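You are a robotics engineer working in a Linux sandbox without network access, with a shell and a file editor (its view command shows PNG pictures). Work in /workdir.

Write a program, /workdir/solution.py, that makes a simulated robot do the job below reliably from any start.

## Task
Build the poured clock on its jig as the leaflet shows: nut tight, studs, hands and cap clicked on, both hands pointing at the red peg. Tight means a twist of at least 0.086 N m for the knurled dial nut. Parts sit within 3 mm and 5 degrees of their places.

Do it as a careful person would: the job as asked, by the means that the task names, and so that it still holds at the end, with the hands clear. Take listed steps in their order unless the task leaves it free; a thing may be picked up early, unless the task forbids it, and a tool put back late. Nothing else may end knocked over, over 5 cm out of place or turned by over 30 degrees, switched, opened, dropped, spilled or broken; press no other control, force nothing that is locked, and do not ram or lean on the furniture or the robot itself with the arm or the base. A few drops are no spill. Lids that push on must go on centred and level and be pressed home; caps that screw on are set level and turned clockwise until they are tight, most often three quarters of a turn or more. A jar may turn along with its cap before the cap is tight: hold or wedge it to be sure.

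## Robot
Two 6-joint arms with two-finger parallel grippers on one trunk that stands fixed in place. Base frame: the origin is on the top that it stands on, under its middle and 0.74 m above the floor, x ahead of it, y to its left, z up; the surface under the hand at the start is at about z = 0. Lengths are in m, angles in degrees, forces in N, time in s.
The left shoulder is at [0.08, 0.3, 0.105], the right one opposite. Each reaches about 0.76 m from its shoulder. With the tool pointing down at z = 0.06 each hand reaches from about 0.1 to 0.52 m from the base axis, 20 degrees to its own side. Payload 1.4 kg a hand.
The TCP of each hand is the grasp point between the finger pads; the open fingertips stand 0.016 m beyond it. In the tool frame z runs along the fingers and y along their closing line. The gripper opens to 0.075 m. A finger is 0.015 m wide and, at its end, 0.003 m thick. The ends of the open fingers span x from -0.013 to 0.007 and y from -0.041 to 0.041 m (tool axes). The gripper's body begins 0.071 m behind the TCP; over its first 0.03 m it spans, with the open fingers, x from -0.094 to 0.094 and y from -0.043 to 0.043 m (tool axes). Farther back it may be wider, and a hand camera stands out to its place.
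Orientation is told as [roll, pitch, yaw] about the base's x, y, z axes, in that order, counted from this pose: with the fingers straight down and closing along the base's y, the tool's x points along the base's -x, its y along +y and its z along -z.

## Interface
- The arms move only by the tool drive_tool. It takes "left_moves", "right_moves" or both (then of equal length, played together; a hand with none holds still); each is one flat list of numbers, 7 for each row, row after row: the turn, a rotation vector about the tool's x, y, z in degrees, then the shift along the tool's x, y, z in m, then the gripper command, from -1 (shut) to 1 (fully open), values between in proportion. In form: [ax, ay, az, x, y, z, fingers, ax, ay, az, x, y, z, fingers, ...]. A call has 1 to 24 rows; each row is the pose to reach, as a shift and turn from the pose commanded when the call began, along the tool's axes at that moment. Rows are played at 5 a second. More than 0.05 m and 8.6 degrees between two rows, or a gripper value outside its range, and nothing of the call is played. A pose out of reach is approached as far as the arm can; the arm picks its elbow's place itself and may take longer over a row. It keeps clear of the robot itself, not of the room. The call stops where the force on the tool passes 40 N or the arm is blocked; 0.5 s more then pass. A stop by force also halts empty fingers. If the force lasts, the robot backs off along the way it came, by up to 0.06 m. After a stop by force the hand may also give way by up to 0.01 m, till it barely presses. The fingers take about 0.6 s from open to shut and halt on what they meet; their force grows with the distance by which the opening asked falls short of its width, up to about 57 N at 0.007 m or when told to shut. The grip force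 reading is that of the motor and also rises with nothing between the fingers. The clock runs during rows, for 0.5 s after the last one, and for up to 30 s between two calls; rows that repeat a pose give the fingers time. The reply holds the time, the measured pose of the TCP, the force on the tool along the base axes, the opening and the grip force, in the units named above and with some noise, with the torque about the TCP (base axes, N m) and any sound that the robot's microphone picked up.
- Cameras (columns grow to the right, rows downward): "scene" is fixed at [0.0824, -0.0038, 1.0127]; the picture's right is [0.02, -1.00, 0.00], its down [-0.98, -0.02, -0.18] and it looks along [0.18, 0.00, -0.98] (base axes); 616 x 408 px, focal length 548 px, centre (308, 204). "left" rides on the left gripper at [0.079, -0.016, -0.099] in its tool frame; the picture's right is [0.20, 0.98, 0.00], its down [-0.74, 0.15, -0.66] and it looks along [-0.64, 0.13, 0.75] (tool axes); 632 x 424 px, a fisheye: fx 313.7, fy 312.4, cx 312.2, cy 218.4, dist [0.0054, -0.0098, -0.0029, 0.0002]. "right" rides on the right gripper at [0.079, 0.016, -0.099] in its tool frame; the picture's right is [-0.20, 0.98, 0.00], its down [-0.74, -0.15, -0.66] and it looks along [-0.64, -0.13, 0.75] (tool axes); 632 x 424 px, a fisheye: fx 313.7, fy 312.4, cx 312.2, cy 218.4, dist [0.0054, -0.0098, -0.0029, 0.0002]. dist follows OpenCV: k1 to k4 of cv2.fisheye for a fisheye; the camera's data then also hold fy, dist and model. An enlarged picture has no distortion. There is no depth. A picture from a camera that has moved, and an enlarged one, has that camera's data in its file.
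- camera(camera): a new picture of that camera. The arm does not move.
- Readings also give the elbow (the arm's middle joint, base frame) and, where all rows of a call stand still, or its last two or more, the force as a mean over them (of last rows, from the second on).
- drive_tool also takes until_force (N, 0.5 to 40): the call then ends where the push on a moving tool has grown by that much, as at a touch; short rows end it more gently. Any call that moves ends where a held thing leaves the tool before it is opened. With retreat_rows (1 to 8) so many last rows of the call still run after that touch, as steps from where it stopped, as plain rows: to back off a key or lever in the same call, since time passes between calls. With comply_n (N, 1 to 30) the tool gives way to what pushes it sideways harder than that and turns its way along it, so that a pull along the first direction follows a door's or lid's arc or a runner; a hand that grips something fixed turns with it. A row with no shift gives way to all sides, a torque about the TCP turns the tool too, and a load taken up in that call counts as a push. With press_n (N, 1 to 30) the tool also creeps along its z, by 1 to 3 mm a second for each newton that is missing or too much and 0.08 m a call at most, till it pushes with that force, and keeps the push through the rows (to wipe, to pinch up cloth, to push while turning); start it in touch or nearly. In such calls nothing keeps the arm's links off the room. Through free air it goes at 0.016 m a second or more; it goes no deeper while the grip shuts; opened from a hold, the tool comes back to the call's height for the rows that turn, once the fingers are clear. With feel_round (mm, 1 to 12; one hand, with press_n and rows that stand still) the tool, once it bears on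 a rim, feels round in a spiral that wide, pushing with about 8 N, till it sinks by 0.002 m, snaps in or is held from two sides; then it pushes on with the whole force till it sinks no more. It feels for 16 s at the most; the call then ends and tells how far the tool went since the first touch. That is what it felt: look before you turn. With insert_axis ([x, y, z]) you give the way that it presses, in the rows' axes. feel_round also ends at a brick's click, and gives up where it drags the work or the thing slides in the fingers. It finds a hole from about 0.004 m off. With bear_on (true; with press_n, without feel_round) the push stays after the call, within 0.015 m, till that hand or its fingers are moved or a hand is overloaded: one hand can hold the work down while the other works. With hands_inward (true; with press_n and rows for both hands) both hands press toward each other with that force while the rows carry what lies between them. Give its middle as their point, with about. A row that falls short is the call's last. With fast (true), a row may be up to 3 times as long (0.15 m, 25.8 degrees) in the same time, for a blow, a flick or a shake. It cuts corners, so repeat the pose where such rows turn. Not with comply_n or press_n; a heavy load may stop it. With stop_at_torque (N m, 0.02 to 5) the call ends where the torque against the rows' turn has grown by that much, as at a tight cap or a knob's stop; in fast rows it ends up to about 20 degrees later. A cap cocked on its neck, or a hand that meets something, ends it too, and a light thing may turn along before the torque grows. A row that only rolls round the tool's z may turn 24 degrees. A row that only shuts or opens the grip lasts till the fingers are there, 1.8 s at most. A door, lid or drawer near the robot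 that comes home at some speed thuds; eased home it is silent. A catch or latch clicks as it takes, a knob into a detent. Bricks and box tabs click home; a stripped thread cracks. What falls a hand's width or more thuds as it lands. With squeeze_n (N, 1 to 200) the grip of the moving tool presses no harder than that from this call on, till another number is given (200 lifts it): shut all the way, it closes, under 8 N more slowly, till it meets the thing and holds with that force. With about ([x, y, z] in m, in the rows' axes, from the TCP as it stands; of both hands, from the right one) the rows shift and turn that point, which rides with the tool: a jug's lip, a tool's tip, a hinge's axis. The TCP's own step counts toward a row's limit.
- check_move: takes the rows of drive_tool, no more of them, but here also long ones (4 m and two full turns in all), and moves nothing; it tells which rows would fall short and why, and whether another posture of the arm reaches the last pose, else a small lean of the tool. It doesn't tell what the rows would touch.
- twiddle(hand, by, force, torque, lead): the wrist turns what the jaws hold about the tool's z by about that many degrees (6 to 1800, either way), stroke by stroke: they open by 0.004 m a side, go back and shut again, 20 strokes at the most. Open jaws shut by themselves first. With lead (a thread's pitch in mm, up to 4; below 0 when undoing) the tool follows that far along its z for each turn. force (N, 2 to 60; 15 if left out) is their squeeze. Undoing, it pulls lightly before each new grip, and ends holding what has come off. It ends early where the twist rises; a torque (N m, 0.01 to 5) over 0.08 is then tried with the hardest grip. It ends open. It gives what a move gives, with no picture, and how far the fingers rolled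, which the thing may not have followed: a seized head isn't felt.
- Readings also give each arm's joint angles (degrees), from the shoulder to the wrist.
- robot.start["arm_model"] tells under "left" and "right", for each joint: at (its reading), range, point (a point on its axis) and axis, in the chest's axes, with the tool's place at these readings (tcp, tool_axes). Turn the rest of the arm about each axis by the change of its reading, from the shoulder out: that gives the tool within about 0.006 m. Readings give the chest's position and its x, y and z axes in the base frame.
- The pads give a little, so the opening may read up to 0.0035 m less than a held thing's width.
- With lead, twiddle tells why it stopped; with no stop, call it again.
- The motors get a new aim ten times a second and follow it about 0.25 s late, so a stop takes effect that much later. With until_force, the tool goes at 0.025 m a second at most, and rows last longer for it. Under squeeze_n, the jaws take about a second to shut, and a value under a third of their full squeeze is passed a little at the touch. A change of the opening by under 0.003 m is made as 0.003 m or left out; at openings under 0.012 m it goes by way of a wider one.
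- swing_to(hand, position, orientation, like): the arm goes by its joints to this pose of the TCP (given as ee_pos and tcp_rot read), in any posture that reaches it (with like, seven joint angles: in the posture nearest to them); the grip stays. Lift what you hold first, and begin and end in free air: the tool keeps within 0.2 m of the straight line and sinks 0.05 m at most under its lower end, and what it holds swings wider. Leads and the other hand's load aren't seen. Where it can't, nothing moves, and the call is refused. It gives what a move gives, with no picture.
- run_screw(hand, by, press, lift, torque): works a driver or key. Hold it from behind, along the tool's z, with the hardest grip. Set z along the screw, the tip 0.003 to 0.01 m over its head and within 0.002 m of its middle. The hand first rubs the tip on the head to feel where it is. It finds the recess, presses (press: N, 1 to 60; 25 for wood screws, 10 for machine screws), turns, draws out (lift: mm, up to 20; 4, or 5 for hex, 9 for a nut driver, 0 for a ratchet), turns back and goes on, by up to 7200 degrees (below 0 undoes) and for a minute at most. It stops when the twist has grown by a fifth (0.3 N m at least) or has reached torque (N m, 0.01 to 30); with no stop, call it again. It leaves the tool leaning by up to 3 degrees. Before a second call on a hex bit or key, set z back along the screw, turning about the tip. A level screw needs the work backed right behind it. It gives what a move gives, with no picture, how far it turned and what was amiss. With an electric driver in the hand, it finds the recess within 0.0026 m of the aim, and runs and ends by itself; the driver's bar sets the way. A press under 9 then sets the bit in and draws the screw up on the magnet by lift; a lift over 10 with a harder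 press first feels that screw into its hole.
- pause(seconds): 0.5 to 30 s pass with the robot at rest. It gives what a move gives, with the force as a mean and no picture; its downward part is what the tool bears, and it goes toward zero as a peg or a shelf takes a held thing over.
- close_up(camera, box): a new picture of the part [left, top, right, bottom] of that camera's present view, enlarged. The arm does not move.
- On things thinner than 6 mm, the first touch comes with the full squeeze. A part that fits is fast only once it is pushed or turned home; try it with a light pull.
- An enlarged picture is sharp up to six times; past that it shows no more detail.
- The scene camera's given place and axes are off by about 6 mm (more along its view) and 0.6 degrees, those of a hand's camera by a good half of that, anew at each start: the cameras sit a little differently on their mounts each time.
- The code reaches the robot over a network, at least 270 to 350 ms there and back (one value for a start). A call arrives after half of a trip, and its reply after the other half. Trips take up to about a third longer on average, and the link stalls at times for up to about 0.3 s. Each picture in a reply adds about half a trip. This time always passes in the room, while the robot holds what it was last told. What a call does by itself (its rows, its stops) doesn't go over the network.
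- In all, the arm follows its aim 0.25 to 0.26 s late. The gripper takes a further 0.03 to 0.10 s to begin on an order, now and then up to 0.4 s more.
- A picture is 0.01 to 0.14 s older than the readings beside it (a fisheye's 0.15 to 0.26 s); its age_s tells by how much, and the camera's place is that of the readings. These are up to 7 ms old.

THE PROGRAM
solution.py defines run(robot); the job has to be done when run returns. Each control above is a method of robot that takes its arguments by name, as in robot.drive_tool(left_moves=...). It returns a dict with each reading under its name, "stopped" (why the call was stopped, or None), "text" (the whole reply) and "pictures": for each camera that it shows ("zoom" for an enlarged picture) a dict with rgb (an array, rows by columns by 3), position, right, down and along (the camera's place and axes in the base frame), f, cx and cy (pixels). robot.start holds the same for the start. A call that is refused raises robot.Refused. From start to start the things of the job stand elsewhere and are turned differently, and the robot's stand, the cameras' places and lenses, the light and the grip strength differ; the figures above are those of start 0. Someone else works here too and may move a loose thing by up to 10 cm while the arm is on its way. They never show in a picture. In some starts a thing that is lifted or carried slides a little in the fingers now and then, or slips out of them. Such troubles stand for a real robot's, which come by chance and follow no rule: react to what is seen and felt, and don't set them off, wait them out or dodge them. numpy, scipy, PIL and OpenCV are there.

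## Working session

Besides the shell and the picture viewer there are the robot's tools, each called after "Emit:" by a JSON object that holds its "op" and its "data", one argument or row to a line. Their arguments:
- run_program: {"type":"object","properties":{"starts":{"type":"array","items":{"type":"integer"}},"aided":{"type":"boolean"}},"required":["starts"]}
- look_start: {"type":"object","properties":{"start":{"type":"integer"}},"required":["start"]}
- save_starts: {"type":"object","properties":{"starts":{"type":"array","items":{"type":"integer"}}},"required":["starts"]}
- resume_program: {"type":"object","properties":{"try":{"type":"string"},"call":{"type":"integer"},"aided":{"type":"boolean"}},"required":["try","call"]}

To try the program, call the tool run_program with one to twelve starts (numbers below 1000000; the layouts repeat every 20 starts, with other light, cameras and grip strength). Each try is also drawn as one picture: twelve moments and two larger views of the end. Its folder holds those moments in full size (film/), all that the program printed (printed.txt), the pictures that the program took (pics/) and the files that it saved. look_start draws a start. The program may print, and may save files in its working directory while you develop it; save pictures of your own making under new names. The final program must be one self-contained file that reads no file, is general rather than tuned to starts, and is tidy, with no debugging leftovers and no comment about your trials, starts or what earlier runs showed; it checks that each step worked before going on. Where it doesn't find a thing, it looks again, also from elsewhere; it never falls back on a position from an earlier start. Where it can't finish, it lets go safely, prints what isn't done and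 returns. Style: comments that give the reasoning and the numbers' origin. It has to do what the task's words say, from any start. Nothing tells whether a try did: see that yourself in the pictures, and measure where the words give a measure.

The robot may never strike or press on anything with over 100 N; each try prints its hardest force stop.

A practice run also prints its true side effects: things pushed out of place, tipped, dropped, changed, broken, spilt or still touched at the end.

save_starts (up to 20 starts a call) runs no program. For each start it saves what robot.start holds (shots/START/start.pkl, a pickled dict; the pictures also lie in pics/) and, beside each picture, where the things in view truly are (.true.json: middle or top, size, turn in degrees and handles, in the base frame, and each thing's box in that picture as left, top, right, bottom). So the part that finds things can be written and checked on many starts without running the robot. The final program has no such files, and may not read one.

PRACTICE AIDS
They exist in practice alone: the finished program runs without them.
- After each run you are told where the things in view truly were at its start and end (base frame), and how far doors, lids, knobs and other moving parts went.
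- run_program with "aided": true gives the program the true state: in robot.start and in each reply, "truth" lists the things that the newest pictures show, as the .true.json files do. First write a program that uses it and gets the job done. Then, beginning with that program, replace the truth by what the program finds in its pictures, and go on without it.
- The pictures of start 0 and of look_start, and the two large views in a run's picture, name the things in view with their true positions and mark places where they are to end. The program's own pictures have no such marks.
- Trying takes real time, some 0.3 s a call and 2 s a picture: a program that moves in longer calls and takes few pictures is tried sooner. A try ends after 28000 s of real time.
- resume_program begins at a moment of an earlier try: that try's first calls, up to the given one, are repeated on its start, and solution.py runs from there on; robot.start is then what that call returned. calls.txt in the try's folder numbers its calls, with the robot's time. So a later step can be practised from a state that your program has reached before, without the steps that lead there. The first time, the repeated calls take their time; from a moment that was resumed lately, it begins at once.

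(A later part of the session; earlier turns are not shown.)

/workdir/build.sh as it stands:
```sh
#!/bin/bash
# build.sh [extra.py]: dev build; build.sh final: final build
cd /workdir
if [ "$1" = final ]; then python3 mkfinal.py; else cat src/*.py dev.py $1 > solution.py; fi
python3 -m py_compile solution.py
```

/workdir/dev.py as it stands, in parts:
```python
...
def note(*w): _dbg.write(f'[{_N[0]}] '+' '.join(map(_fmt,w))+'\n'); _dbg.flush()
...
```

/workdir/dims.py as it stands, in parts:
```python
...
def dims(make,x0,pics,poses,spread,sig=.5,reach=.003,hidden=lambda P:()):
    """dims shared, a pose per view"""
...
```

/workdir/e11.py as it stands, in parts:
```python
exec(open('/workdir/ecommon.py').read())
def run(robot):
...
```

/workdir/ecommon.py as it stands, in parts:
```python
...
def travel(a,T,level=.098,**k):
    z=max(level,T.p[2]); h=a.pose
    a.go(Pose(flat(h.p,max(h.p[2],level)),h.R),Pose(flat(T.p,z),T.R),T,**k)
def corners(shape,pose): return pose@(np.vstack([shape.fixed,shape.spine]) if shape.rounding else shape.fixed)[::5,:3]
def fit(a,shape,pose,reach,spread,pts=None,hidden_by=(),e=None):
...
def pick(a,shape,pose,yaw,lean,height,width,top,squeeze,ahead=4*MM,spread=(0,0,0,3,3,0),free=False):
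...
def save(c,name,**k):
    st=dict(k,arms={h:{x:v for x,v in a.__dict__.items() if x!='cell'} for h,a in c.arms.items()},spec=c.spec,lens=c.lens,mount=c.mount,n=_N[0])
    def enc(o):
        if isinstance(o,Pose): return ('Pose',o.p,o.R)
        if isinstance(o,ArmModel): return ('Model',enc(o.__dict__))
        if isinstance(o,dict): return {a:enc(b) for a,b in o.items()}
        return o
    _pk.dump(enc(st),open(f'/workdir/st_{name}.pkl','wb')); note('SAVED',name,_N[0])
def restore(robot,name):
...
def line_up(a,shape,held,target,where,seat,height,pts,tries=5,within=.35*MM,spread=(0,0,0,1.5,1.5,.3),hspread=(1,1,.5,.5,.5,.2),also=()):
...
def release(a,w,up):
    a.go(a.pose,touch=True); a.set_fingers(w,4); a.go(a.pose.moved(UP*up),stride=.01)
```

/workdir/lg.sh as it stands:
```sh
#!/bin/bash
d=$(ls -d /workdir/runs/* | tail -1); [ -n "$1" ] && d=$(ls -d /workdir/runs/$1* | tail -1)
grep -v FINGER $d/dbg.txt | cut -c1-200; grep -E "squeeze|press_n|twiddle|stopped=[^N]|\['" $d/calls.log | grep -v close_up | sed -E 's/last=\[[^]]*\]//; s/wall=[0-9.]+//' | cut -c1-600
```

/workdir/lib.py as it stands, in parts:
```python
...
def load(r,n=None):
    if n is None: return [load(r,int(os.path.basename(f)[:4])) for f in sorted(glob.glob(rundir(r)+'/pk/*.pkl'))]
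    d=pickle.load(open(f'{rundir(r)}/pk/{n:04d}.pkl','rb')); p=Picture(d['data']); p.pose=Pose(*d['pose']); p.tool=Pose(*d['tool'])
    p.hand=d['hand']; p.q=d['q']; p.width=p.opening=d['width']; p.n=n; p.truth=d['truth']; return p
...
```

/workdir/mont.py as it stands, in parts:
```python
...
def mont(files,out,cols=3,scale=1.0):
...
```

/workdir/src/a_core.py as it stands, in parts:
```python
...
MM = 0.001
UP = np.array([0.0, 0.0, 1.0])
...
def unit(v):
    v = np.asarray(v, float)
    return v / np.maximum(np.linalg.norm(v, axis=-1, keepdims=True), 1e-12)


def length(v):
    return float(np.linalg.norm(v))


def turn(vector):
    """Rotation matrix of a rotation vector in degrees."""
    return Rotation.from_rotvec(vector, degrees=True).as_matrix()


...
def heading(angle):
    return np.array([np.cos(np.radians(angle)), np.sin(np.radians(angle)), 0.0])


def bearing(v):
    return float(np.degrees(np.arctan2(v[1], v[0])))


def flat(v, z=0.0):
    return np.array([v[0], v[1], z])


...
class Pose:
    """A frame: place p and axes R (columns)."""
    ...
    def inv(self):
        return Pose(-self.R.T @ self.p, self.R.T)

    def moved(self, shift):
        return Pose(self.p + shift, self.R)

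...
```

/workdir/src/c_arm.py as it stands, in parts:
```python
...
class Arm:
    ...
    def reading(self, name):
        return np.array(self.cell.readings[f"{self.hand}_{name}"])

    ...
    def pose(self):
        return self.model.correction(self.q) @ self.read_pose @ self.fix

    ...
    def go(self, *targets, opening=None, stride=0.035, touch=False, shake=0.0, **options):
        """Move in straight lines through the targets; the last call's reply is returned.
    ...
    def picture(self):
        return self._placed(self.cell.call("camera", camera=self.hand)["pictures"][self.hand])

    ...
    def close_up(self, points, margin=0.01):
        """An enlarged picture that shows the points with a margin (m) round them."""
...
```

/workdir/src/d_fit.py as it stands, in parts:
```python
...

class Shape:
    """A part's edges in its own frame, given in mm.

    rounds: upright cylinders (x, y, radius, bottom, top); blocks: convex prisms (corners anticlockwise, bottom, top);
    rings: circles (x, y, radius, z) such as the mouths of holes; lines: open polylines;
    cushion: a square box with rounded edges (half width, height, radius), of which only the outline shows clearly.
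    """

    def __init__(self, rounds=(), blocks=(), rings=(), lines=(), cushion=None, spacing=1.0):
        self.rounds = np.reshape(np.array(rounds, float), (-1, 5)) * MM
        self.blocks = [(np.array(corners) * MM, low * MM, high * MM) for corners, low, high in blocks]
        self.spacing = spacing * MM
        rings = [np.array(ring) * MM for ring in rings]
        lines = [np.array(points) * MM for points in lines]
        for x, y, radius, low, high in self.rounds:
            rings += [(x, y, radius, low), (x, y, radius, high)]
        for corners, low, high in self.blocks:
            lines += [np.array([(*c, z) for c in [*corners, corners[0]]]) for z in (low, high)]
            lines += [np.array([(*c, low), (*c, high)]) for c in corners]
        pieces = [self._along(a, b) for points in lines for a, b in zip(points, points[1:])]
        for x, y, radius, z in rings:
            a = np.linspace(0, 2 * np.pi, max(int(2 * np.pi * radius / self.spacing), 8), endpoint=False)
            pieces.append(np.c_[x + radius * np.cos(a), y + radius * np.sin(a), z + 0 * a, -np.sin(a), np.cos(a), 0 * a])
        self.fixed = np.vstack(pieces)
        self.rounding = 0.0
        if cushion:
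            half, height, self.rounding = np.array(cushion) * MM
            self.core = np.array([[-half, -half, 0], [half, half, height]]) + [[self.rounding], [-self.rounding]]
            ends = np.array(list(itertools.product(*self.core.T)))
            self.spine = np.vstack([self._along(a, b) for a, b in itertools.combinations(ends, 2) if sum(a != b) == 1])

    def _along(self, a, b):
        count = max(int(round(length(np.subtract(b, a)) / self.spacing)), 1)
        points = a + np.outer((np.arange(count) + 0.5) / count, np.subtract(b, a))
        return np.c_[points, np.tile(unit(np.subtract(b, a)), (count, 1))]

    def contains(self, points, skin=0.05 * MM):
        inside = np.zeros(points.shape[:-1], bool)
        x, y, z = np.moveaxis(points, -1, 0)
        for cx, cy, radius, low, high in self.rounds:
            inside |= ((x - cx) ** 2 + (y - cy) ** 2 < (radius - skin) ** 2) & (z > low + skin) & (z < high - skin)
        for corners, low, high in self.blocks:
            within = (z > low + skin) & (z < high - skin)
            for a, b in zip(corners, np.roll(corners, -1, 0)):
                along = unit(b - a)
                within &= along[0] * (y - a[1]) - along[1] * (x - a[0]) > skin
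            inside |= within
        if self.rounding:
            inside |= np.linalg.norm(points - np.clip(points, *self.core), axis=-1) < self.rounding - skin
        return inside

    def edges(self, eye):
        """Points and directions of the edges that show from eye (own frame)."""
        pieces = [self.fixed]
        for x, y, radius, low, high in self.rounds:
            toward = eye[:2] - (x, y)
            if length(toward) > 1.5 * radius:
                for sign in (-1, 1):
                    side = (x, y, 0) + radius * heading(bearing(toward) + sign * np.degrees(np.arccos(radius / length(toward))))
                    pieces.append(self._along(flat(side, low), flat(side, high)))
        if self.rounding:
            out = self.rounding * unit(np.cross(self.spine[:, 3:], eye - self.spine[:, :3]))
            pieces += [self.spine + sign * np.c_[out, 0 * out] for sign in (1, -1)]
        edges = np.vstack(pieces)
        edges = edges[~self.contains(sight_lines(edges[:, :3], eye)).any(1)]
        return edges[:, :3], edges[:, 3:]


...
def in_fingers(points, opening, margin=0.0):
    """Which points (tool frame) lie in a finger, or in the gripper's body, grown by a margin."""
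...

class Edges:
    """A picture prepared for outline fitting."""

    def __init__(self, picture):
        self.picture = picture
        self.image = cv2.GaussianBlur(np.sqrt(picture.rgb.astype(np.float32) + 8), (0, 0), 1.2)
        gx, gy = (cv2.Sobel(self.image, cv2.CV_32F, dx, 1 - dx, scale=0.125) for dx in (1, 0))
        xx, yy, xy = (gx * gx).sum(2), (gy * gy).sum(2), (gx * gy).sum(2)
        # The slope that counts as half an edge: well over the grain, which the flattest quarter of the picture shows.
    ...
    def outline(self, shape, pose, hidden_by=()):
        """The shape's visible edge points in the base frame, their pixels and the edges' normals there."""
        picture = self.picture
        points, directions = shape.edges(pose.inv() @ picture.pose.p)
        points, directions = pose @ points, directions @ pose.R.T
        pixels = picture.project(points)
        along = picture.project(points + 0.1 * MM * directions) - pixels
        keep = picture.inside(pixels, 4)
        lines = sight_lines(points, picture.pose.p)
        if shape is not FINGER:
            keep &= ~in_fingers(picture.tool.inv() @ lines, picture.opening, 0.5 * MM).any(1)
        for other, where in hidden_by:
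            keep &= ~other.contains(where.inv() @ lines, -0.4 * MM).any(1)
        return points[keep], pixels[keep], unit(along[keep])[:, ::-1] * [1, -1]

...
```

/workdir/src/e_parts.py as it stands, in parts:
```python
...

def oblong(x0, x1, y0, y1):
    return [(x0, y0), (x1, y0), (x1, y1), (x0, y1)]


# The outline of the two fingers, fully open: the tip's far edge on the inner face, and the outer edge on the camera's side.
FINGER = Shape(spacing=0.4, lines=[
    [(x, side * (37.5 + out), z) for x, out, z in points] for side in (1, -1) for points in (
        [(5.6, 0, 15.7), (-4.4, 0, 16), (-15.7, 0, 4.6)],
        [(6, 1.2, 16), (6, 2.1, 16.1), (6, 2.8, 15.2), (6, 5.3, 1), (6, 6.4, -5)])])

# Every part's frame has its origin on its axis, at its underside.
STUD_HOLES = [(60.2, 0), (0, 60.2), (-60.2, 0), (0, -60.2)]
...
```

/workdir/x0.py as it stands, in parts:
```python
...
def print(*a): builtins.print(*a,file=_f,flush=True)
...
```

View /workdir/v/a.png

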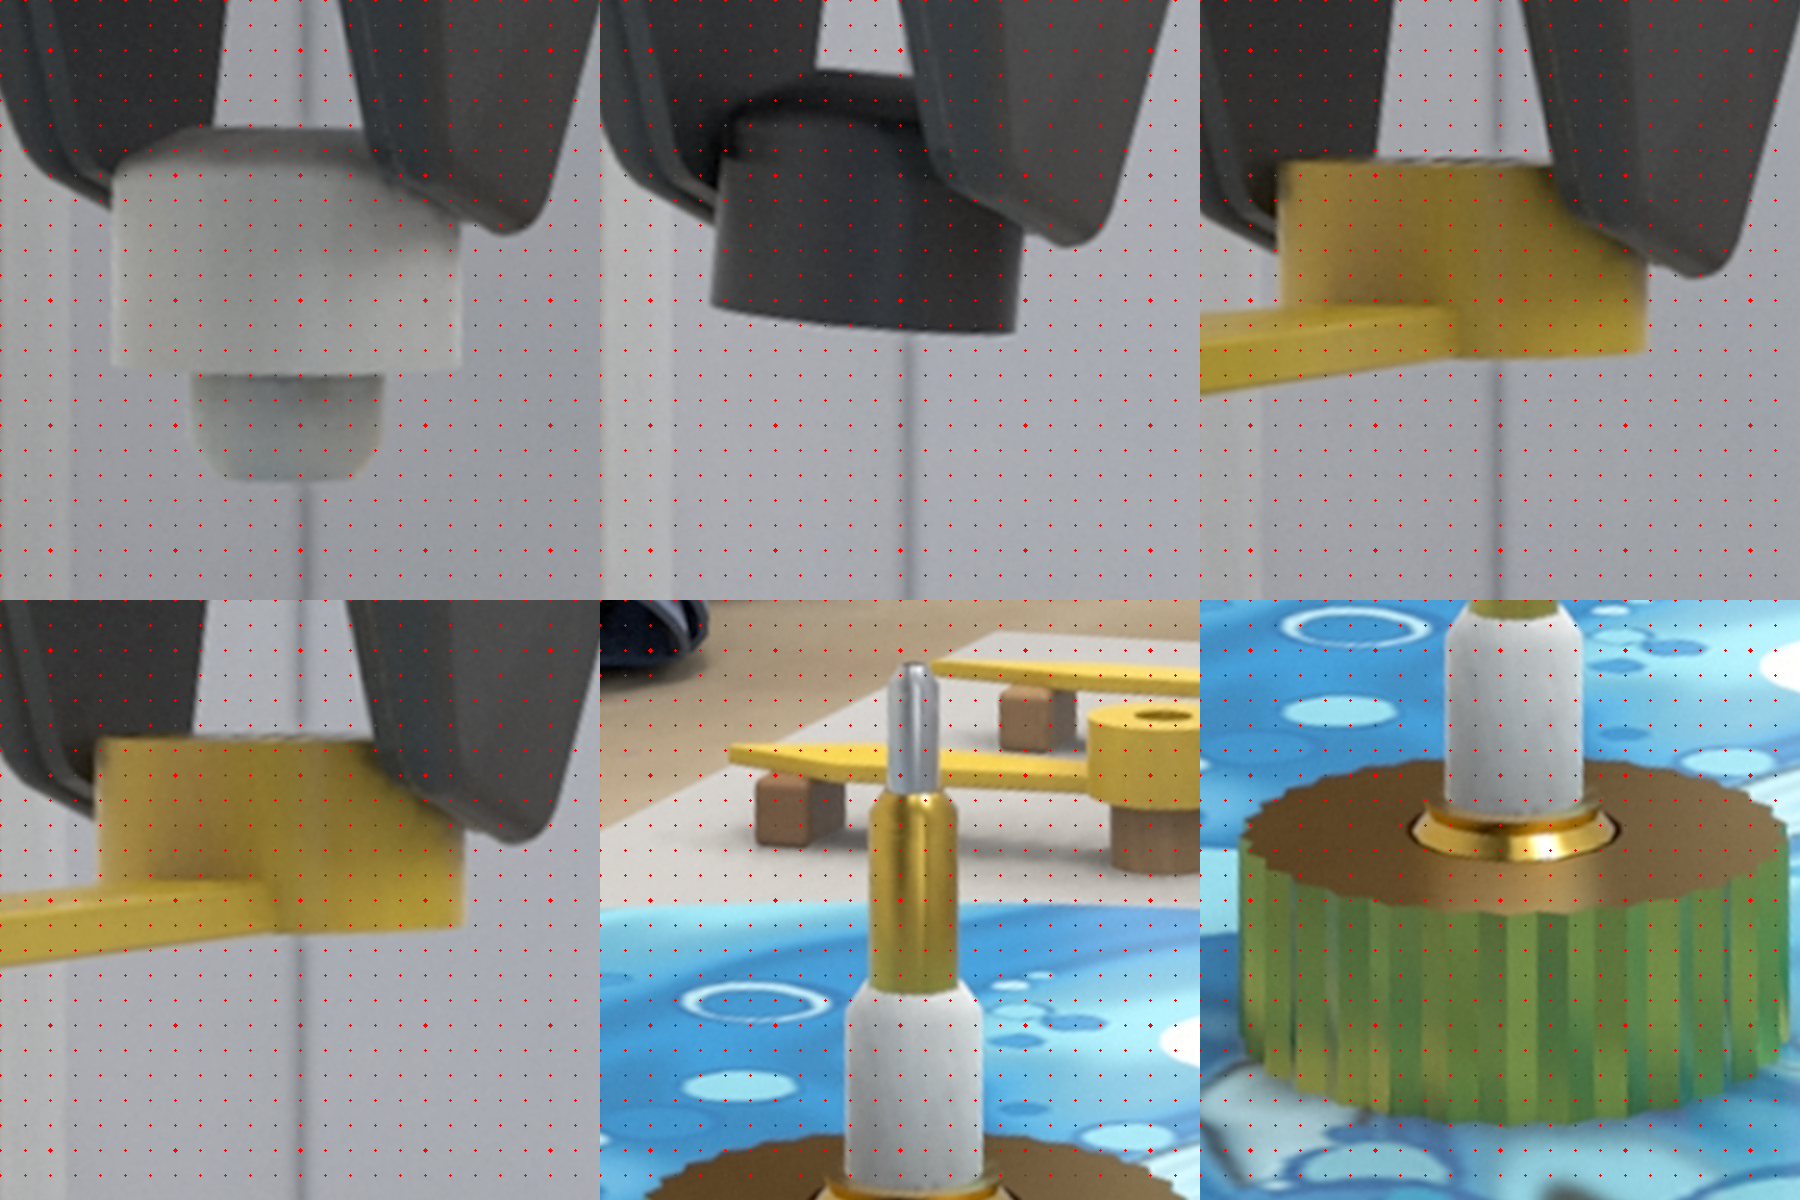

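```bash
cd /workdir
python3 - <<'EOF'
import re
s=open('/workdir/src/d_fit.py').read()
a=s.index('class Shape:'); b=s.index('class Edges:')
new='''class Shape:
    """A part's edges in its own frame, given in mm.

    turned: upright bodies of revolution (x, y, [(radius, z), ...] from the bottom up);
    blocks: convex prisms (corners anticlockwise, bottom, top);
    rings: circles (x, y, radius, z) such as the mouths of holes; lines: open polylines;
    cushion: a square box with rounded edges (half width, height, radius), of which only the outline shows clearly.
    """

    def __init__(self, turned=(), blocks=(), rings=(), lines=(), cushion=None, spacing=1.0):
        self.turned = [(np.array([x, y, 0]) * MM, np.array(profile) * MM) for x, y, profile in turned]
        self.blocks = [(np.array(corners) * MM, low * MM, high * MM) for corners, low, high in blocks]
        self.spacing = spacing * MM
        lines = [np.array(points) * MM for points in lines]
        for corners, low, high in self.blocks:
            lines += [np.array([(*c, z) for c in [*corners, corners[0]]]) for z in (low, high)]
            lines += [np.array([(*c, low), (*c, high)]) for c in corners]
        pieces = [self._along(a, b) for points in lines for a, b in zip(points, points[1:])]
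        pieces += [self._ring(*np.array(ring) * MM) for ring in rings]
        # A blunt corner of a profile shows only where it is the outline: where just one of its faces is in sight.
        self.blunt, self.cones = [], []
        for axis, profile in self.turned:
            normals = np.vstack([(0, -1), unit(np.diff(profile, axis=0))[:, ::-1] * [1, -1], (0, 1)])
            self.cones += [(axis, *cone) for cone in zip(profile, profile[1:], normals[1:]) if cone[2][0] > 0.05]
            for corner, below, above in zip(profile, normals, normals[1:]):
                ring = self._ring(*axis[:2], *corner)
                if below @ above < 0.65:
                    pieces.append(ring)
                else:
                    out = np.cross(ring[:, 3:], UP)
                    self.blunt.append((ring, *(out * normal[0] + UP * normal[1] for normal in (below, above))))
        self.sharp = np.vstack(pieces)
        self.points = np.vstack([self.sharp] + [ring for ring, _, _ in self.blunt])[:, :3]
        self.rounding = 0.0
        if cushion:
            half, height, self.rounding = np.array(cushion) * MM
            box = np.array([[-half, -half, 0], [half, half, height]])
            self.core = box + [[self.rounding], [-self.rounding]]
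            ends = np.array(list(itertools.product(*self.core.T)))
            self.spine = np.vstack([self._along(a, b) for a, b in itertools.combinations(ends, 2) if sum(a != b) == 1])
            self.points = np.vstack([self.points, self.spine[:, :3] + self.rounding * np.sign(self.spine[:, :3] - box.mean(0))])
        self.bounds = np.array([self.points.min(0), self.points.max(0)])

    def _along(self, a, b):
        count = max(int(round(length(np.subtract(b, a)) / self.spacing)), 1)
        points = a + np.outer((np.arange(count) + 0.5) / count, np.subtract(b, a))
        return np.c_[points, np.tile(unit(np.subtract(b, a)), (count, 1))]

    def _ring(self, x, y, radius, z):
        a = np.linspace(0, 2 * np.pi, max(int(2 * np.pi * radius / self.spacing), 8), endpoint=False)
        return np.c_[x + radius * np.cos(a), y + radius * np.sin(a), z + 0 * a, -np.sin(a), np.cos(a), 0 * a]

    def contains(self, points, skin):
        inside = np.zeros(points.shape[:-1], bool)
        x, y, z = np.moveaxis(points, -1, 0)
        for axis, profile in self.turned:
            radius = np.interp(z, profile[:, 1], profile[:, 0]) - skin
            inside |= (np.hypot(x - axis[0], y - axis[1]) < radius) & (z > profile[0, 1] + skin) & (z < profile[-1, 1] - skin)
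        for corners, low, high in self.blocks:
            within = (z > low + skin) & (z < high - skin)
            for a, b in zip(corners, np.roll(corners, -1, 0)):
                along = unit(b - a)
                within &= along[0] * (y - a[1]) - along[1] * (x - a[0]) > skin
            inside |= within
        if self.rounding:
            inside |= np.linalg.norm(points - np.clip(points, *self.core), axis=-1) < self.rounding - skin
        return inside

    def hides(self, points, eye, skin=0.05 * MM):
        """Which points the shape hides from the eye (own frame)."""
        return self.contains(sight_lines(points, eye, self.bounds + [[-MM], [MM]]), skin).any(1)

    def edges(self, eye):
        """Points and directions of the edges that show from eye (own frame)."""
        pieces = [self.sharp]
        for ring, below, above in self.blunt:
            sight = eye - ring[:, :3]
            pieces.append(ring[np.sum(sight * below, 1) * np.sum(sight * above, 1) < 0])
        for axis, low, high, normal in self.cones:
            toward = eye - axis
            cosine = (low[0] - normal[1] / normal[0] * (toward[2] - low[1])) / max(length(toward[:2]), 1e-6)
            for sign in (-1, 1) if abs(cosine) < 1 else ():
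                out = heading(bearing(toward) + sign * np.degrees(np.arccos(cosine)))
                pieces.append(self._along(axis + low[0] * out + low[1] * UP, axis + high[0] * out + high[1] * UP))
        if self.rounding:
            out = self.rounding * unit(np.cross(self.spine[:, 3:], eye - self.spine[:, :3]))
            pieces += [self.spine + sign * np.c_[out, 0 * out] for sign in (1, -1)]
        edges = np.vstack(pieces)
        edges = edges[~self.hides(edges[:, :3], eye)]
        return edges[:, :3], edges[:, 3:]


def sight_lines(points, eye, bounds):
    """Points along the way from each point to the eye, spread over the stretch that lies within a box."""
    way = unit(eye - points)
    crossings = (bounds[:, None] - points) / np.where(np.abs(way) < 1e-6, 1e-6, way)
    enter = np.maximum(crossings.min(0).max(1), 0.3 * MM)
    leave = np.maximum(crossings.max(0).min(1), enter)
    steps = enter[:, None] + (leave - enter)[:, None] * np.linspace(0, 1, 36) ** 1.5
    return points[:, None] + way[:, None] * steps[..., None]


# The fingers in the tool frame, measured in close-ups. The edge on the camera's side is straight, the tip is
# 10.5 mm wide, and the far edge ramps away at 39 degrees; they thicken from 2.5 mm at the tip.
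TIP_Z, TIP_NEAR, TIP_FAR = 16 * MM, 6 * MM, -4.4 * MM


def behind_fingers(points, eye, opening, margin=0.5 * MM):
    """Which points the fingers or the gripper's body hide from the eye (tool frame)."""
    bounds = np.array([[-0.094, -0.06, -0.09], [0.013, 0.06, TIP_Z + margin]])
    x, y, z = np.moveaxis(sight_lines(points, eye, bounds), -1, 0)
    up = TIP_Z - z
    across = np.abs(y) - opening / 2
    thickness = 2.5 * MM + 0.17 * up + 0.15 * np.maximum(up - 0.025, 0)
    finger = ((up > -margin) & (x < TIP_NEAR + margin) & (x > TIP_FAR - 0.8 * np.maximum(up, 0) - margin)
              & (across > -margin) & (across < thickness + margin))
    return (finger | ((z < margin - 0.071) & (x < 0.012 + margin) & (x > -0.094) & (np.abs(y) < 0.043 + margin))).any(1)


'''
s=s[:a]+new+s[b:]
s=s.replace('''        lines = sight_lines(points, picture.pose.p)
        if shape is not FINGER:
            keep &= ~in_fingers(picture.tool.inv() @ lines, picture.opening, 0.5 * MM).any(1)
        for other, where in hidden_by:
            keep &= ~other.contains(where.inv() @ lines, -0.4 * MM).any(1)
''','''        if shape is not FINGER:
            keep &= ~behind_fingers(picture.tool.inv() @ points, picture.tool.inv() @ picture.pose.p, picture.opening)
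        for other, where in hidden_by:
            keep &= ~other.hides(where.inv() @ points, where.inv() @ picture.pose.p, -0.4 * MM)
''')
open('/workdir/src/d_fit.py','w').write(s)
s=open('/workdir/src/e_parts.py').read()
a=s.index("# Every part's frame")
s=s[:a].replace('''def oblong(x0, x1, y0, y1):
    return [(x0, y0), (x1, y0), (x1, y1), (x0, y1)]
''','''def oblong(x0, x1, y0, y1):
    return [(x0, y0), (x1, y0), (x1, y1), (x0, y1)]


def drum(radius, bottom, top, x=0, y=0):
    return x, y, [(radius, bottom), (radius, top)]
''')+'''# Every part's frame has its origin on its axis, at its underside (a stud's: under its head).
STUD_HOLES = [(60.2, 0), (0, 60.2), (-60.2, 0), (0, -60.2)]
PEG_RADIUS = 79.3
FACE = Shape([drum(89.9, 0, 5)], rings=[(x, y, radius, 5) for x, y in [(0, 0), (PEG_RADIUS, 0)] + STUD_HOLES
                                      for radius in (4.3, 7.4)])
HOLE = Shape(rings=[(0, 0, 4.3, 0), (0, 0, 7.4, 0)], spacing=0.5)
# From the bottom up: the threaded bush, the hour pipe, the minute arbor and the cap's pin, each with a chamfer.
SHAFT_PROFILE = [(4, 16), (4, 33.2), (3.3, 34), (2.75, 34), (2.75, 40.6), (2, 41.7), (1.8, 41.7), (1.8, 48.6),
                 (1.25, 49.5), (1, 49.5), (1, 53.7), (0.45, 54.5)]
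MOVEMENT = Shape([(0, 0, SHAFT_PROFILE)], cushion=(28, 16, 2.5), spacing=0.8)
SHAFT = Shape([(0, 0, SHAFT_PROFILE)], spacing=0.4)
JIG = Shape([drum(7.8, 18, 38, x, y) for x in (50, -50) for y in (50, -50)] + [drum(3, 18, 42, PEG_RADIUS)],
            [(oblong(-89.8, 89.8, -74.6, 74.6), 0, 18)]
            + [(oblong(-33, 33, *sorted((29 * s, 33 * s))), 18, 26) for s in (1, -1)]
            + [(oblong(*sorted((29 * t, 33 * t)), *sorted((14 * s, 29 * s))), 18, 26) for s in (1, -1) for t in (1, -1)],
            spacing=2)
WASHER = Shape([drum(14, 0, 4)], rings=[(0, 0, 4.55, 4)], spacing=0.7)
NUT = Shape([drum(10.8, 0, 8)], rings=[(0, 0, 4.35, 8)], spacing=0.7)
CAP = Shape([(0, 0, [(6.05, 0), (6.05, 7.3), (5, 9), (3, 10)])], spacing=0.5)
STUD = Shape([(0, 0, [(2.6, -4.5), (3.85, -2.5), (3.85, 0), (7, 0), (7, 7.8), (4.5, 9.6)])], spacing=0.5)
HOUR = Shape([drum(7.5, 0, 8)], [([(6.5, -3), (31, -5.35), (44.3, 0), (31, 5.35), (6.5, 3)], 0, 2)], [(0, 0, 2.9, 8)], spacing=0.7)
MINUTE = Shape([drum(7.5, 0, 8)], [([(6.5, -2.9), (47, -3.9), (66.5, 0), (47, 3.9), (6.5, 2.9)], 0, 2)], [(0, 0, 1.95, 8)], spacing=0.7)
'''
open('/workdir/src/e_parts.py','w').write(s)
s=open('/workdir/ecommon.py').read()
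s=s.replace("pose@(np.vstack([shape.fixed,shape.spine]) if shape.rounding else shape.fixed)[::5,:3]","pose@shape.points[::5]")
open('/workdir/ecommon.py','w').write(s)
EOF
cat > t8.py <<'EOF'
from dims import *
P=load(20); print([(p.n,p.hand[0]) for p in P])
g=lambda *ns:[load(20,n) for n in ns]
ims=[]
def hand(r=7.5,h=8,hole=2.9,w0=3,xm=31,wm=5.35,tip=44.3,t=2): return Shape([drum(r,0,h)],[([(6.5,-w0),(xm,-wm),(tip,0),(xm,wm),(6.5,w0)],0,t)],[(0,0,hole,h)],spacing=.7)
R=[p for p in P if p.hand=='right']; ns=[p.n for p in R]
ims+=dims(hand,dict(r=7.5,h=8,hole=2.9,w0=3,xm=31,wm=5.35,tip=44.3),R[8:10],Pose([.372,-.253,.016]),(0,0,2,2,2,.2))
ims+=dims(hand,dict(r=7.5,h=8,hole=1.95,w0=2.9,xm=47,wm=3.9,tip=66.5),R[12:14],Pose([.348,-.308,.016]),(0,0,2,2,2,.2))
cap=lambda r,h,r2,h2,r3: Shape([(0,0,[(r,0),(r,h),(r2,h2),(r3,10)])],spacing=.5)
ims+=dims(cap,dict(r=6.05,h=7.3,r2=5,h2=9,r3=3),R[4:6],Pose([.291,-.302,.009]),(0,0,0,2,2,.2))
stud=lambda r,h,r2: Shape([(0,0,[(r,0),(r,h),(r2,9.6)])],spacing=.5)
ims+=dims(stud,dict(r=7,h=7.8,r2=4.5),R[0:2],Pose([.2475,-.158,.0175]),(0,0,0,2,2,.2))
mont(ims,'v/a.png',4,.7)
EOF
python3 t8.py
```

```text
[(264, 'l'), (267, 'r'), (270, 'r'), (272, 'r'), (274, 'r'), (276, 'l'), (278, 'l'), (280, 'l'), (287, 'r'), (290, 'r'), (292, 'r'), (294, 'r'), (296, 'l'), (298, 'l'), (300, 'l'), (307, 'r'), (310, 'r'), (312, 'r'), (314, 'r'), (316, 'l'), (318, 'l'), (320, 'l'), (327, 'r'), (330, 'r'), (332, 'r'), (334, 'r'), (336, 'l'), (338, 'l'), (340, 'l')]
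{'r': 7.53, 'h': 7.64, 'hole': 2.93, 'w0': 2.99, 'xm': 32.21, 'wm': 5.48, 'tip': 45.65}
    307 [ 373.47 -251.77   16.12] [0.   0.   0.24]
    310 [ 373.54 -252.85   16.03] [0.   0.   0.12]
{'r': 7.52, 'h': 7.64, 'hole': 2.04, 'w0': 2.95, 'xm': 47.57, 'wm': 4.0, 'tip': 67.31}
    327 [ 348.37 -306.83   15.99] [0.   0.   0.28]
    330 [ 348.54 -307.27   16.14] [0.   0.   0.22]
{'r': 6.14, 'h': 7.84, 'r2': 5.06, 'h2': 8.97, 'r3': 3.0}
    287 [ 292.37 -300.46    9.05] [0. 0. 0.]
    290 [ 292.24 -300.8     8.98] [0. 0. 0.]
{'r': 7.01, 'h': 7.64, 'r2': 4.68}
    267 [ 246.98 -157.55   17.48] [0. 0. 0.]
    270 [ 247.37 -157.78   17.54] [0. 0. 0.]
```

View /workdir/v/a.png

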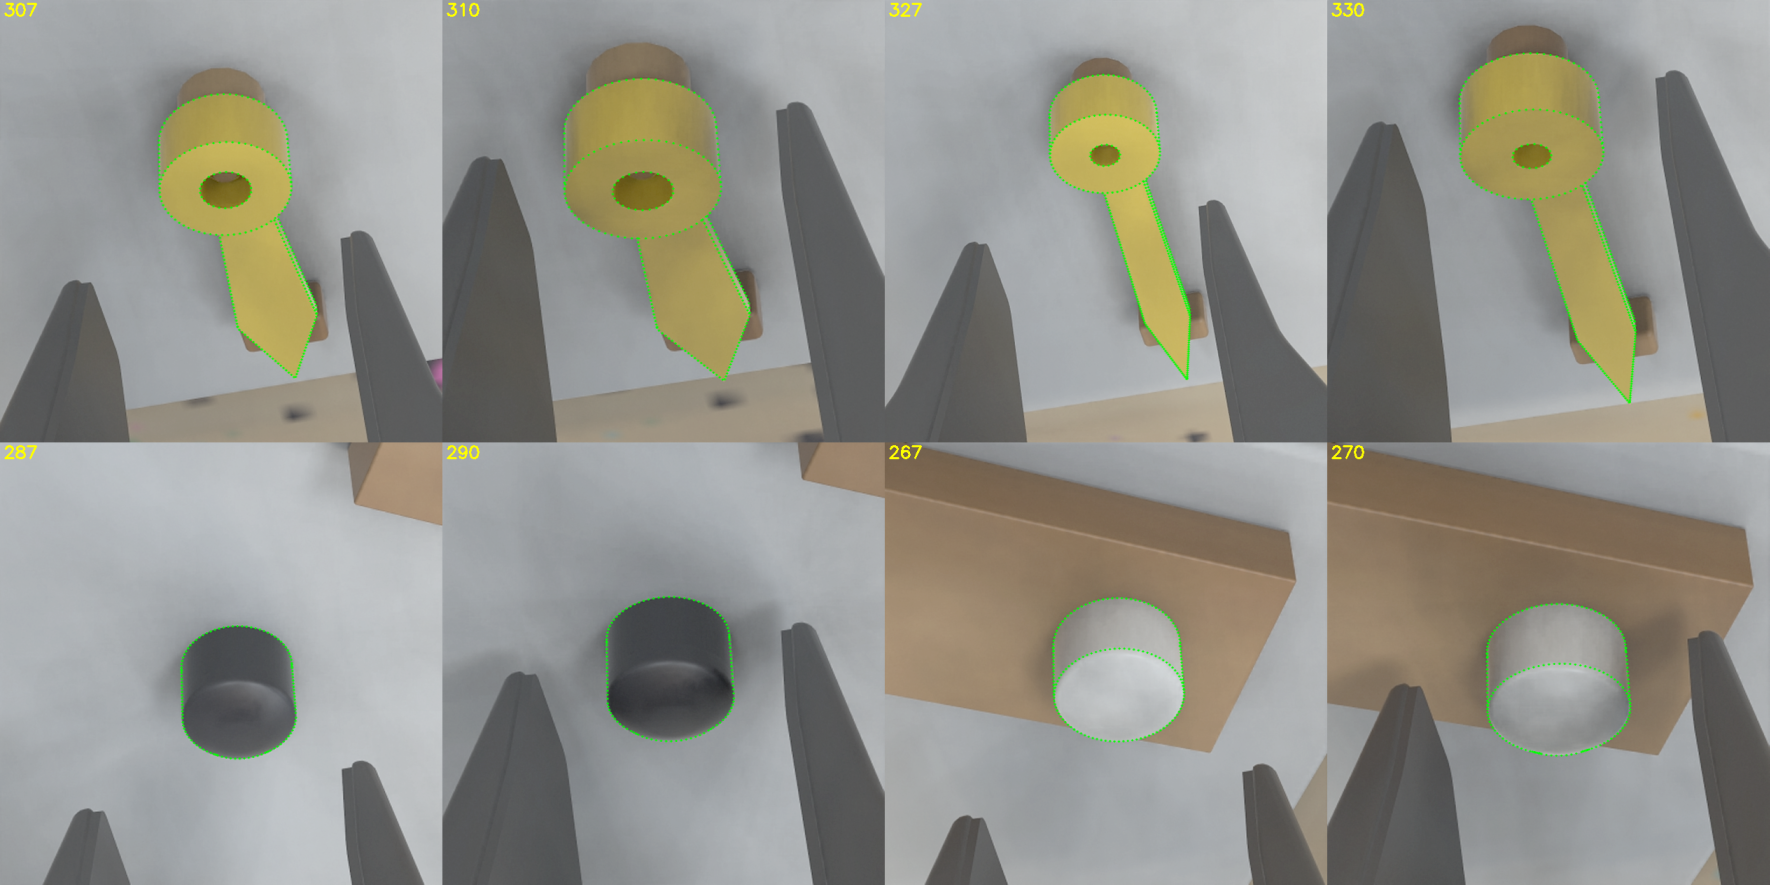

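```bash
cd /workdir && python3 - <<'EOF'
s=open('/workdir/src/e_parts.py').read()
a=s.index('CAP = ')
s=s[:a]+'''CAP = Shape([(0, 0, [(6.1, 0), (6.1, 7.8), (5, 9.1), (3, 10)])], spacing=0.5)
STUD = Shape([(0, 0, [(2.6, -4.5), (3.85, -2.5), (3.85, 0), (7, 0), (7, 7.7), (4.6, 9.6)])], spacing=0.5)
HOUR, MINUTE = (Shape([drum(7.5, 0, 7.6)], [([(6.5, -3), (waist, -half), (tip, 0), (waist, half), (6.5, 3)], 0, 2)],
                      [(0, 0, bore, 7.6)], spacing=0.7)
                for waist, half, tip, bore in [(32.2, 5.5, 45.8, 2.95), (47.6, 4, 67.6, 2.05)])
'''
open('/workdir/src/e_parts.py','w').write(s)
EOF
cat > e10.py <<'EOF'
exec(open('/workdir/ecommon.py').read())
def push(R,T,hs,at,bias=0*UP):
    for h in hs:
        r=R.go(T.moved(UP*h*MM+bias),touch=True); note('at',h,(R.pose.p-T.p)*1000,R.reading('wrist_force'),R.width*1000,[l for l in r['text'].split('\n') if 'heard' in l])
        if 'heard' in r['text'] or R.reading('wrist_force')[2]>24: break
    R.close_up(at,.014)
def run(robot):
    c,R,L,st=restore(robot,'nut1'); mov,jig,nut=st['mov'],st['jig'],st['nut']; _N[0]=261; R.aim=None; R.opening=.03
    face=Pose([.3125,-.0025,.038],turn([0,0,-2])); mov=Pose([.3125,-.0025,.018])
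    R.go(R.pose.moved(UP*.035))
    for k,y in enumerate([-.158,-.200,-.242,-.284]):
        held=pick(R,STUD,Pose([.2475,y,.0175]),30,15,.0015,.014,.009,45)
        hole=Pose(face@[*np.array(STUD_HOLES[k])*MM,.005],turn([0,0,20]))
        travel(R,(hole@held.inv()).moved(UP*.009),shake=.4)
        held,hole,T=line_up(R,STUD,held,HOLE,hole,lambda h:h,.007,[(8,0,0),(-8,0,0)],tries=3,within=.0006,spread=(0,0,0,1.5,1.5,0),hspread=(1,1,.5,.5,.5,0))
        R.go(T.moved(UP*.001),stride=.001,touch=True,shake=.3); R.close_up(hole.p,.014); note('rest',(R.pose.p-T.p)*1000,R.reading('wrist_force'))
        if (R.pose.p-T.p)[2]<.004: push(R,T,np.arange(-1,-14,-1.5),hole.p,unit(flat(face.p-hole.p))*.001)
        release(R,.024,.03)
    for shape,P,yaw,w,h,z,top in [(HOUR,Pose([.3735,-.2525,.016]),0,.015,.0025,.034,.0545),(MINUTE,Pose([.3485,-.307,.016]),0,.015,.0025,.0417,.0545),(CAP,Pose([.292,-.3005,.009]),20,.012,.002,.0495,.0545)]:
        held=pick(R,shape,P,yaw,15,h,w,.009,45,spread=(0,0,3,3,3,0))
        seat=lambda m:Pose(m@[0,0,z]); up=top-z+.002
        travel(R,(seat(mov)@held.inv()).moved(UP*(up+.003)),level=.102,shake=.4)
        held,mov,T=line_up(R,shape,held,SHAFT,mov,seat,up,[(0,0,30),(0,0,55)],tries=4,within=.0004,also=[(NUT,Pose(mov@[0,0,.025]))],spread=(0,0,0,1.5,1.5,0),hspread=(1,1,.5,.5,.5,0))
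        R.go(T.moved(UP*.001),stride=.0015,touch=True,shake=.3); R.close_up(mov@[0,0,z],.014); note('rest',(R.pose.p-T.p)*1000,R.reading('wrist_force'))
        push(R,T,np.arange(-1,-14,-1.5),mov@[0,0,z]); release(R,w+.01,.025); R.close_up(mov@[0,0,z],.02)
EOF
./build.sh e10.py
```

```text
(no output)
```

Emit:
{"op": "resume_program", "data": {
  "try": "018_start6",
  "call": 261
}}

```text
start 6: the program ran to its end; ended at 927 s after 198 calls; force stops 0; side effects: none; picture: runs/021_start6/film.png
truly, at the start (base frame, m): clock jig middle [0.312, -0.003, 0.023], turned -90.0 degrees; clock movement middle [0.369, -0.418, 0.027], turned -15.0 degrees; rubber washer middle [0.307, -0.253, 0.018], turned -90.0 degrees; poured clock face middle [0.308, 0.227, 0.034], turned -99.0 degrees; knurled dial nut middle [0.252, -0.338, 0.013], turned -90.0 degrees; hour stud middle [0.247, -0.158, 0.02], turned -90.0 degrees; hour stud middle [0.247, -0.2, 0.02], turned -90.0 degrees; hour stud middle [0.247, -0.242, 0.02], turned -90.0 degrees; hour stud middle [0.247, -0.284, 0.02], turned -90.0 degrees; short hour hand middle [0.391, -0.253, 0.02], turned -90.0 degrees; long minute hand middle [0.377, -0.308, 0.02], turned -90.0 degrees; centre cap middle [0.291, -0.302, 0.014], turned 52.0 degrees; clock parts board middle [0.327, -0.253, 0.011], turned -90.0 degrees; clock face board middle [0.308, 0.227, 0.016], turned -99.0 degrees; purple t-shirt middle [0.568, 0.397, 0.035], its own corners (two of the hem, then the upper outer ends) [[0.649, 0.392, 0.002], [0.573, 0.374, 0.001], [0.552, 0.495, 0.001], [0.629, 0.324, 0.003]], the middle of its top edge [0.476, 0.45, 0.002], 17% lying open; pair of blue shorts middle [0.583, -0.434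, 0.034], its own corners (two of the hem, then the upper outer ends) [[0.629, -0.444, 0.001], [0.62, -0.315, 0.001], [0.516, -0.316, 0.006], [0.49, -0.464, 0.002]], the middle of its top edge [0.563, -0.358, 0.001], 18% lying open
truly, at the end (base frame, m): clock jig middle [0.312, -0.003, 0.023], turned -90.0 degrees; clock movement middle [0.312, -0.003, 0.045], turned -1.0 degrees; poured clock face middle [0.312, -0.002, 0.04], turned -91.0 degrees; knurled dial nut middle [0.312, -0.003, 0.047], turned -96.0 degrees; hour stud middle [0.372, -0.003, 0.046], turned -69.0 degrees; hour stud middle [0.313, 0.058, 0.046], turned -69.0 degrees; hour stud middle [0.252, -0.001, 0.046], turned -69.0 degrees; hour stud middle [0.311, -0.062, 0.046], turned -70.0 degrees; short hour hand middle [0.331, -0.003, 0.056], turned -90.0 degrees; long minute hand middle [0.342, -0.003, 0.064], turned -90.0 degrees; centre cap middle [0.318, 0.001, 0.073], turned 51.0 degrees; clock face board middle [0.308, 0.227, 0.016], turned -99.0 degrees; clock leaflet middle [0.566, 0.002, 0.133], turned -85.0 degrees; clock parts board middle [0.327, -0.253, 0.011], turned -90.0 degrees; purple t-shirt middle [0.568, 0.397, 0.035], its own corners (two of the hem, then the upper outer ends) [[0.649, 0.392, 0.002], [0.573, 0.374, 0.001], [0.552, 0.495, 0.001], [0.629, 0.324, 0.003]], the middle of its top edge [0.476, 0.45, 0.002], 17% lying open
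```

```bash
cd /workdir && ./lg.sh | grep -v squeeze | grep -vE "fit|held|miss|drive_tool"
```

```text
[273] lineup [1.35 1.83] 8.52 [ 0.38 -0.87  0.01]
[275] lineup [ 0.07 -0.53] 7.54 [-0.69  1.14 -0.14]
[277] rest [-0.03 -0.69  1.87] [1.  1.9 2.7]
[278] at -1.00 [-0.58 -0.49  1.4 ] [3.7 3.5 6.8] 12.40 []
[279] at -2.50 [-0.59 -0.1   1.03] [3.3 4.  8.8] 12.40 []
[280] at -4.00 [-0.8   0.21  0.76] [ 2.2  3.1 10.5] 12.40 []
[281] at -5.50 [-0.48  0.22  0.28] [-4.5 -4.   7.7] 12.40 []
[282] at -7.00 [-0.46  0.2   0.08] [ 2.   0.7 13.8] 12.40 []
[283] at -8.50 [-0.39  0.11 -0.32] [-2.9 -1.9 14.2] 12.40 []
[284] at -10.00 [-0.68 -0.19 -1.23] [ 0.2 -0.4 16.1] 12.40 ['heard: snap']
[300] lineup [0.84 2.81] 9.17 [-0.5   0.65  0.05]
[302] lineup [-1.   -1.08] 7.99 [-0.03  0.25 -0.05]
[304] lineup [0.93 0.93] 6.80 [-0.12 -0.13 -0.06]
[307] rest [-0.04 -1.15  2.17] [2.8 4.6 5.1]
[308] at -1.00 [-0.34 -1.16  1.75] [3.4 3.9 7.5] 12.40 []
[309] at -2.50 [ 0.29 -1.37  1.26] [2.7 4.6 9. ] 12.40 []
[310] at -4.00 [-0.22 -0.95  0.96] [1.4 3.2 9.2] 12.40 []
[311] at -5.50 [ 0.   -1.36  0.59] [ 2.1  3.1 10.8] 12.40 []
[312] at -7.00 [-0.02 -1.37  0.27] [-0.1 -0.9 11.3] 12.40 []
[313] at -8.50 [-0.31 -1.68 -0.93] [-1.  -1.4 14.1] 12.40 ['heard: snap']
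[328] lineup [0.93 0.69] 10.11 [-0.2  -0.26 -0.  ]
[330] lineup [-0.07 -0.12] 6.90 [-0.14 -0.09 -0.13]
[332] rest [ 0.01 -0.49  1.73] [0.5 1.  0.7]
[333] at -1.00 [ 0.41 -0.59  1.23] [-0.2  0.4  3.6] 12.40 []
[334] at -2.50 [ 0.44 -0.59  0.82] [-0.4  0.8  7.4] 12.40 []
[335] at -4.00 [ 0.31 -0.49  0.44] [-1.3  0.   9.7] 12.40 []
[336] at -5.50 [ 0.5  -0.7  -0.15] [ 0.8  0.7 14.3] 12.40 []
[337] at -7.00 [-0.07 -0.09 -1.03] [ 0.   0.9 16.3] 12.40 ['heard: snap']
[352] lineup [2.11 0.85] 9.09 [-0.11 -0.77 -0.24]
[354] lineup [-0.5  -1.17] 7.98 [ 0.08  0.16 -0.14]
[356] lineup [0.29 0.41] 6.91 [-0.55  0.94  0.06]
[358] rest [-0.42 -0.1   1.76] [0.  0.1 1.5]
[359] at -1.00 [-0.75  0.21  1.35] [-1.1 -0.8  3.4] 12.40 []
[360] at -2.50 [-0.74  0.51  1.05] [1.8 1.  8.3] 12.40 []
[361] at -4.00 [-0.73  0.72  0.75] [ 1.7  0.6 10.8] 12.40 []
[362] at -5.50 [-0.44  0.01 -0.64] [ 1.1 -0.2 11.6] 12.40 ['heard: snap']
[378] lineup [ 1.44 -0.16] 25.29 [ 0.14 -0.05 -0.05]
[380] lineup [-0.72  0.81] 22.96 [-0.04  0.08  0.21]
[382] lineup [-0.07  0.93] 22.20 [ 0.03 -0.02  0.19]
[384] lineup [-0.54  0.15] 23.05 [ 0.02  0.03 -0.02]
[387] rest [-0.57 -0.44  1.13] [-0.2  0.2  2.4]
[388] at -1.00 [-0.45 -0.53  0.63] [-0.6 -0.7  5.5] 13.80 []
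[389] at -2.50 [-0.57 -0.66  0.64] [ 2.7  1.8 10.5] 13.80 []
[390] at -4.00 [-0.47 -0.77  0.47] [ 1.2  2.6 11.9] 13.80 []
[391] at -5.50 [-0.15 -0.76  0.2 ] [ 0.9  2.3 13.2] 13.80 []
[392] at -7.00 [-0.14 -0.86 -1.07] [-0.6 -1.1 13.7] 13.80 ['heard: snap']
[409] lineup [-0.08 -1.13] 18.43 [ 0.07 -0.08 -0.11]
[411] lineup [ 0.14 -0.29] 14.84 [ 0.03 -0.22 -0.02]
[413] rest [-0.56  0.1   1.76] [1.2 2.4 3.7]
[414] at -1.00 [-0.45 -0.1   1.38] [2.8 2.6 8.4] 13.80 []
[415] at -2.50 [-0.64 -0.31  0.68] [ 2.8  3.7 10.7] 13.80 []
[416] at -4.00 [-0.94  0.1   0.44] [ 1.1  1.6 12.3] 13.80 []
[417] at -5.50 [-0.65  0.19  0.28] [ 1.5  1.5 12.4] 13.80 []
[418] at -7.00 [-0.66 -0.02  0.02] [ 0.1  0.6 14.8] 13.80 []
[419] at -8.50 [-0.87 -0.23 -1.23] [-0.6 -0.9 15.5] 13.80 ['heard: snap']
[436] lineup [1.97 0.11] 11.39 [-0.19 -0.29 -0.07]
[438] lineup [1.11 0.13] 6.91 [0.18 0.09 0.16]
[440] lineup [-0.78 -0.97] 7.27 [ 0.03 -0.03  0.24]
[442] lineup [-0.69  0.91] 6.28 [ 0.13 -0.07 -0.19]
[445] rest [ 0.11 -0.43  4.03] [1.  1.9 6.6]
[446] at -1.00 [ 0.18 -0.12  3.38] [ 2.7  2.2 11.2] 11.00 []
[447] at -2.50 [0.07 0.37 3.11] [ 1.6  2.9 12.1] 11.00 []
[448] at -4.00 [0.78 0.47 3.05] [-0.5 -0.1 13.3] 11.00 []
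[449] at -5.50 [0.95 0.65 2.71] [ 0.4  1.9 16.3] 11.00 []
[450] at -7.00 [1.47 0.74 2.25] [ 0.8 -0.2 19.4] 11.00 []
[451] at -8.50 [1.37 1.76 1.51] [1.5 1.1 7. ] 11.00 []
[452] at -10.00 [ 1.88  1.56 -1.83] [ 0.5 -0.2 16.8] 11.00 []
[453] at -11.50 [ 1.66  1.55 -2.01] [ 0.4  0.2 19.1] 11.00 []
[454] at -13.00 [ 1.66  1.65 -2.28] [-0.5  0.  21.4] 11.00 []
```

```bash
cd /workdir
sed -n '/^42[0-9] /p' runs/021_start6/calls.log | cut -c1-110
cat > e12.py <<'EOF'
exec(open('/workdir/ecommon.py').read())
def run(robot):
    c,R,L,st=restore(robot,'nut1'); _N[0]=424; R.aim=None; R.opening=.025
    mov=Pose([.3125,-.0025,.018]); shape,P,yaw,w,h,z,top=(CAP,Pose([.292,-.3005,.009]),20,.012,.002,.0495,.0545)
    held=pick(R,shape,P,yaw,15,h,w,.009,45,spread=(0,0,3,3,3,0))
    seat=lambda m:Pose(m@[0,0,z]); up=top-z+.002
    travel(R,(seat(mov)@held.inv()).moved(UP*(up+.003)),level=.102,shake=.4)
    also=[(HOUR,Pose(mov@[0,0,.034])),(MINUTE,Pose(mov@[0,0,.0417]))]
    save(c,'cap0',held=held)
    for i,off in enumerate([(0,0),(0,0),(0,0),(.8,0),(-.8,0),(0,.8),(0,-.8),(1.4,0),(0,1.4),(-1.4,0)]):
        held,mov,T=line_up(R,shape,held,SHAFT,mov,seat,up,[(0,0,40),(0,0,55)],tries=1,within=1,also=also,spread=(0,0,0,1.5,1.5,0),hspread=(1,1,.5,.5,.5,0))
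        T=T.moved(np.r_[off,0]*MM); R.make_up=.4
        R.go(T.moved(UP*.001),stride=.0015,touch=True); a=(R.pose.p-T.p)*1000,R.reading('wrist_force')[2]
        R.go(*[T.moved(UP*.001+heading(90*j)*.003*(1-j/22)) for j in range(23)],touch=True)
        note('rest',off,*a,(R.pose.p-T.p)*1000,R.reading('wrist_force'))
        if i==0: R.close_up(mov@[0,0,z],.014)
        R.go(T.moved(UP*(up+.001)),stride=.002,touch=True); R.go(T.moved(UP*up-np.r_[off,0]*MM),shake=.4)
EOF
./build.sh e12.py
```

```text
420 close_up {'camera': 'right', 'box': [255, 142, 345, 232]} t=None wall=1.0 stopped=None 
421 drive_tool {} r rows=1 last=[-0.27 -0.28 -0.01 -0.68 -0.37 -7.21 -1.  ] -> p=[310.02  -2.1   78.65] z=[ 15
422 drive_tool {} r rows=4 last=[ 0.    0.    0.    0.    0.    0.   -0.33] -> p=[310.25  -2.09  77.64] z=[ 15
423 drive_tool {} r rows=3 last=[ -0.12  -0.1   -0.1   -5.73  -0.13 -24.89  -0.33] -> p=[310.39  -2.61 100.71]
424 close_up {'camera': 'right', 'box': [254, 107, 344, 197]} t=None wall=0.8 stopped=None 
425 drive_tool {} r rows=12 last=[  -7.5    -0.27  -19.66   32.27 -288.76   55.54   -0.36] -> p=[ 287.56 -302.
426 close_up {'camera': 'right', 'box': [256, 121, 346, 211]} t=None wall=0.7 stopped=None 
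427 drive_tool {} r rows=2 last=[-0.16  0.01 -0.17  2.45 -0.99 13.76 -0.36] -> p=[ 289.34 -301.83   32.03] z=[
428 drive_tool {} r rows=15 last=[-0.06  0.01 -0.14  0.57 -0.19  3.24 -0.36] -> p=[ 289.66 -302.28   27.7 ] z=
429 close_up {'camera': 'right', 'box': [256, 145, 346, 235]} t=None wall=0.8 stopped=None 
```

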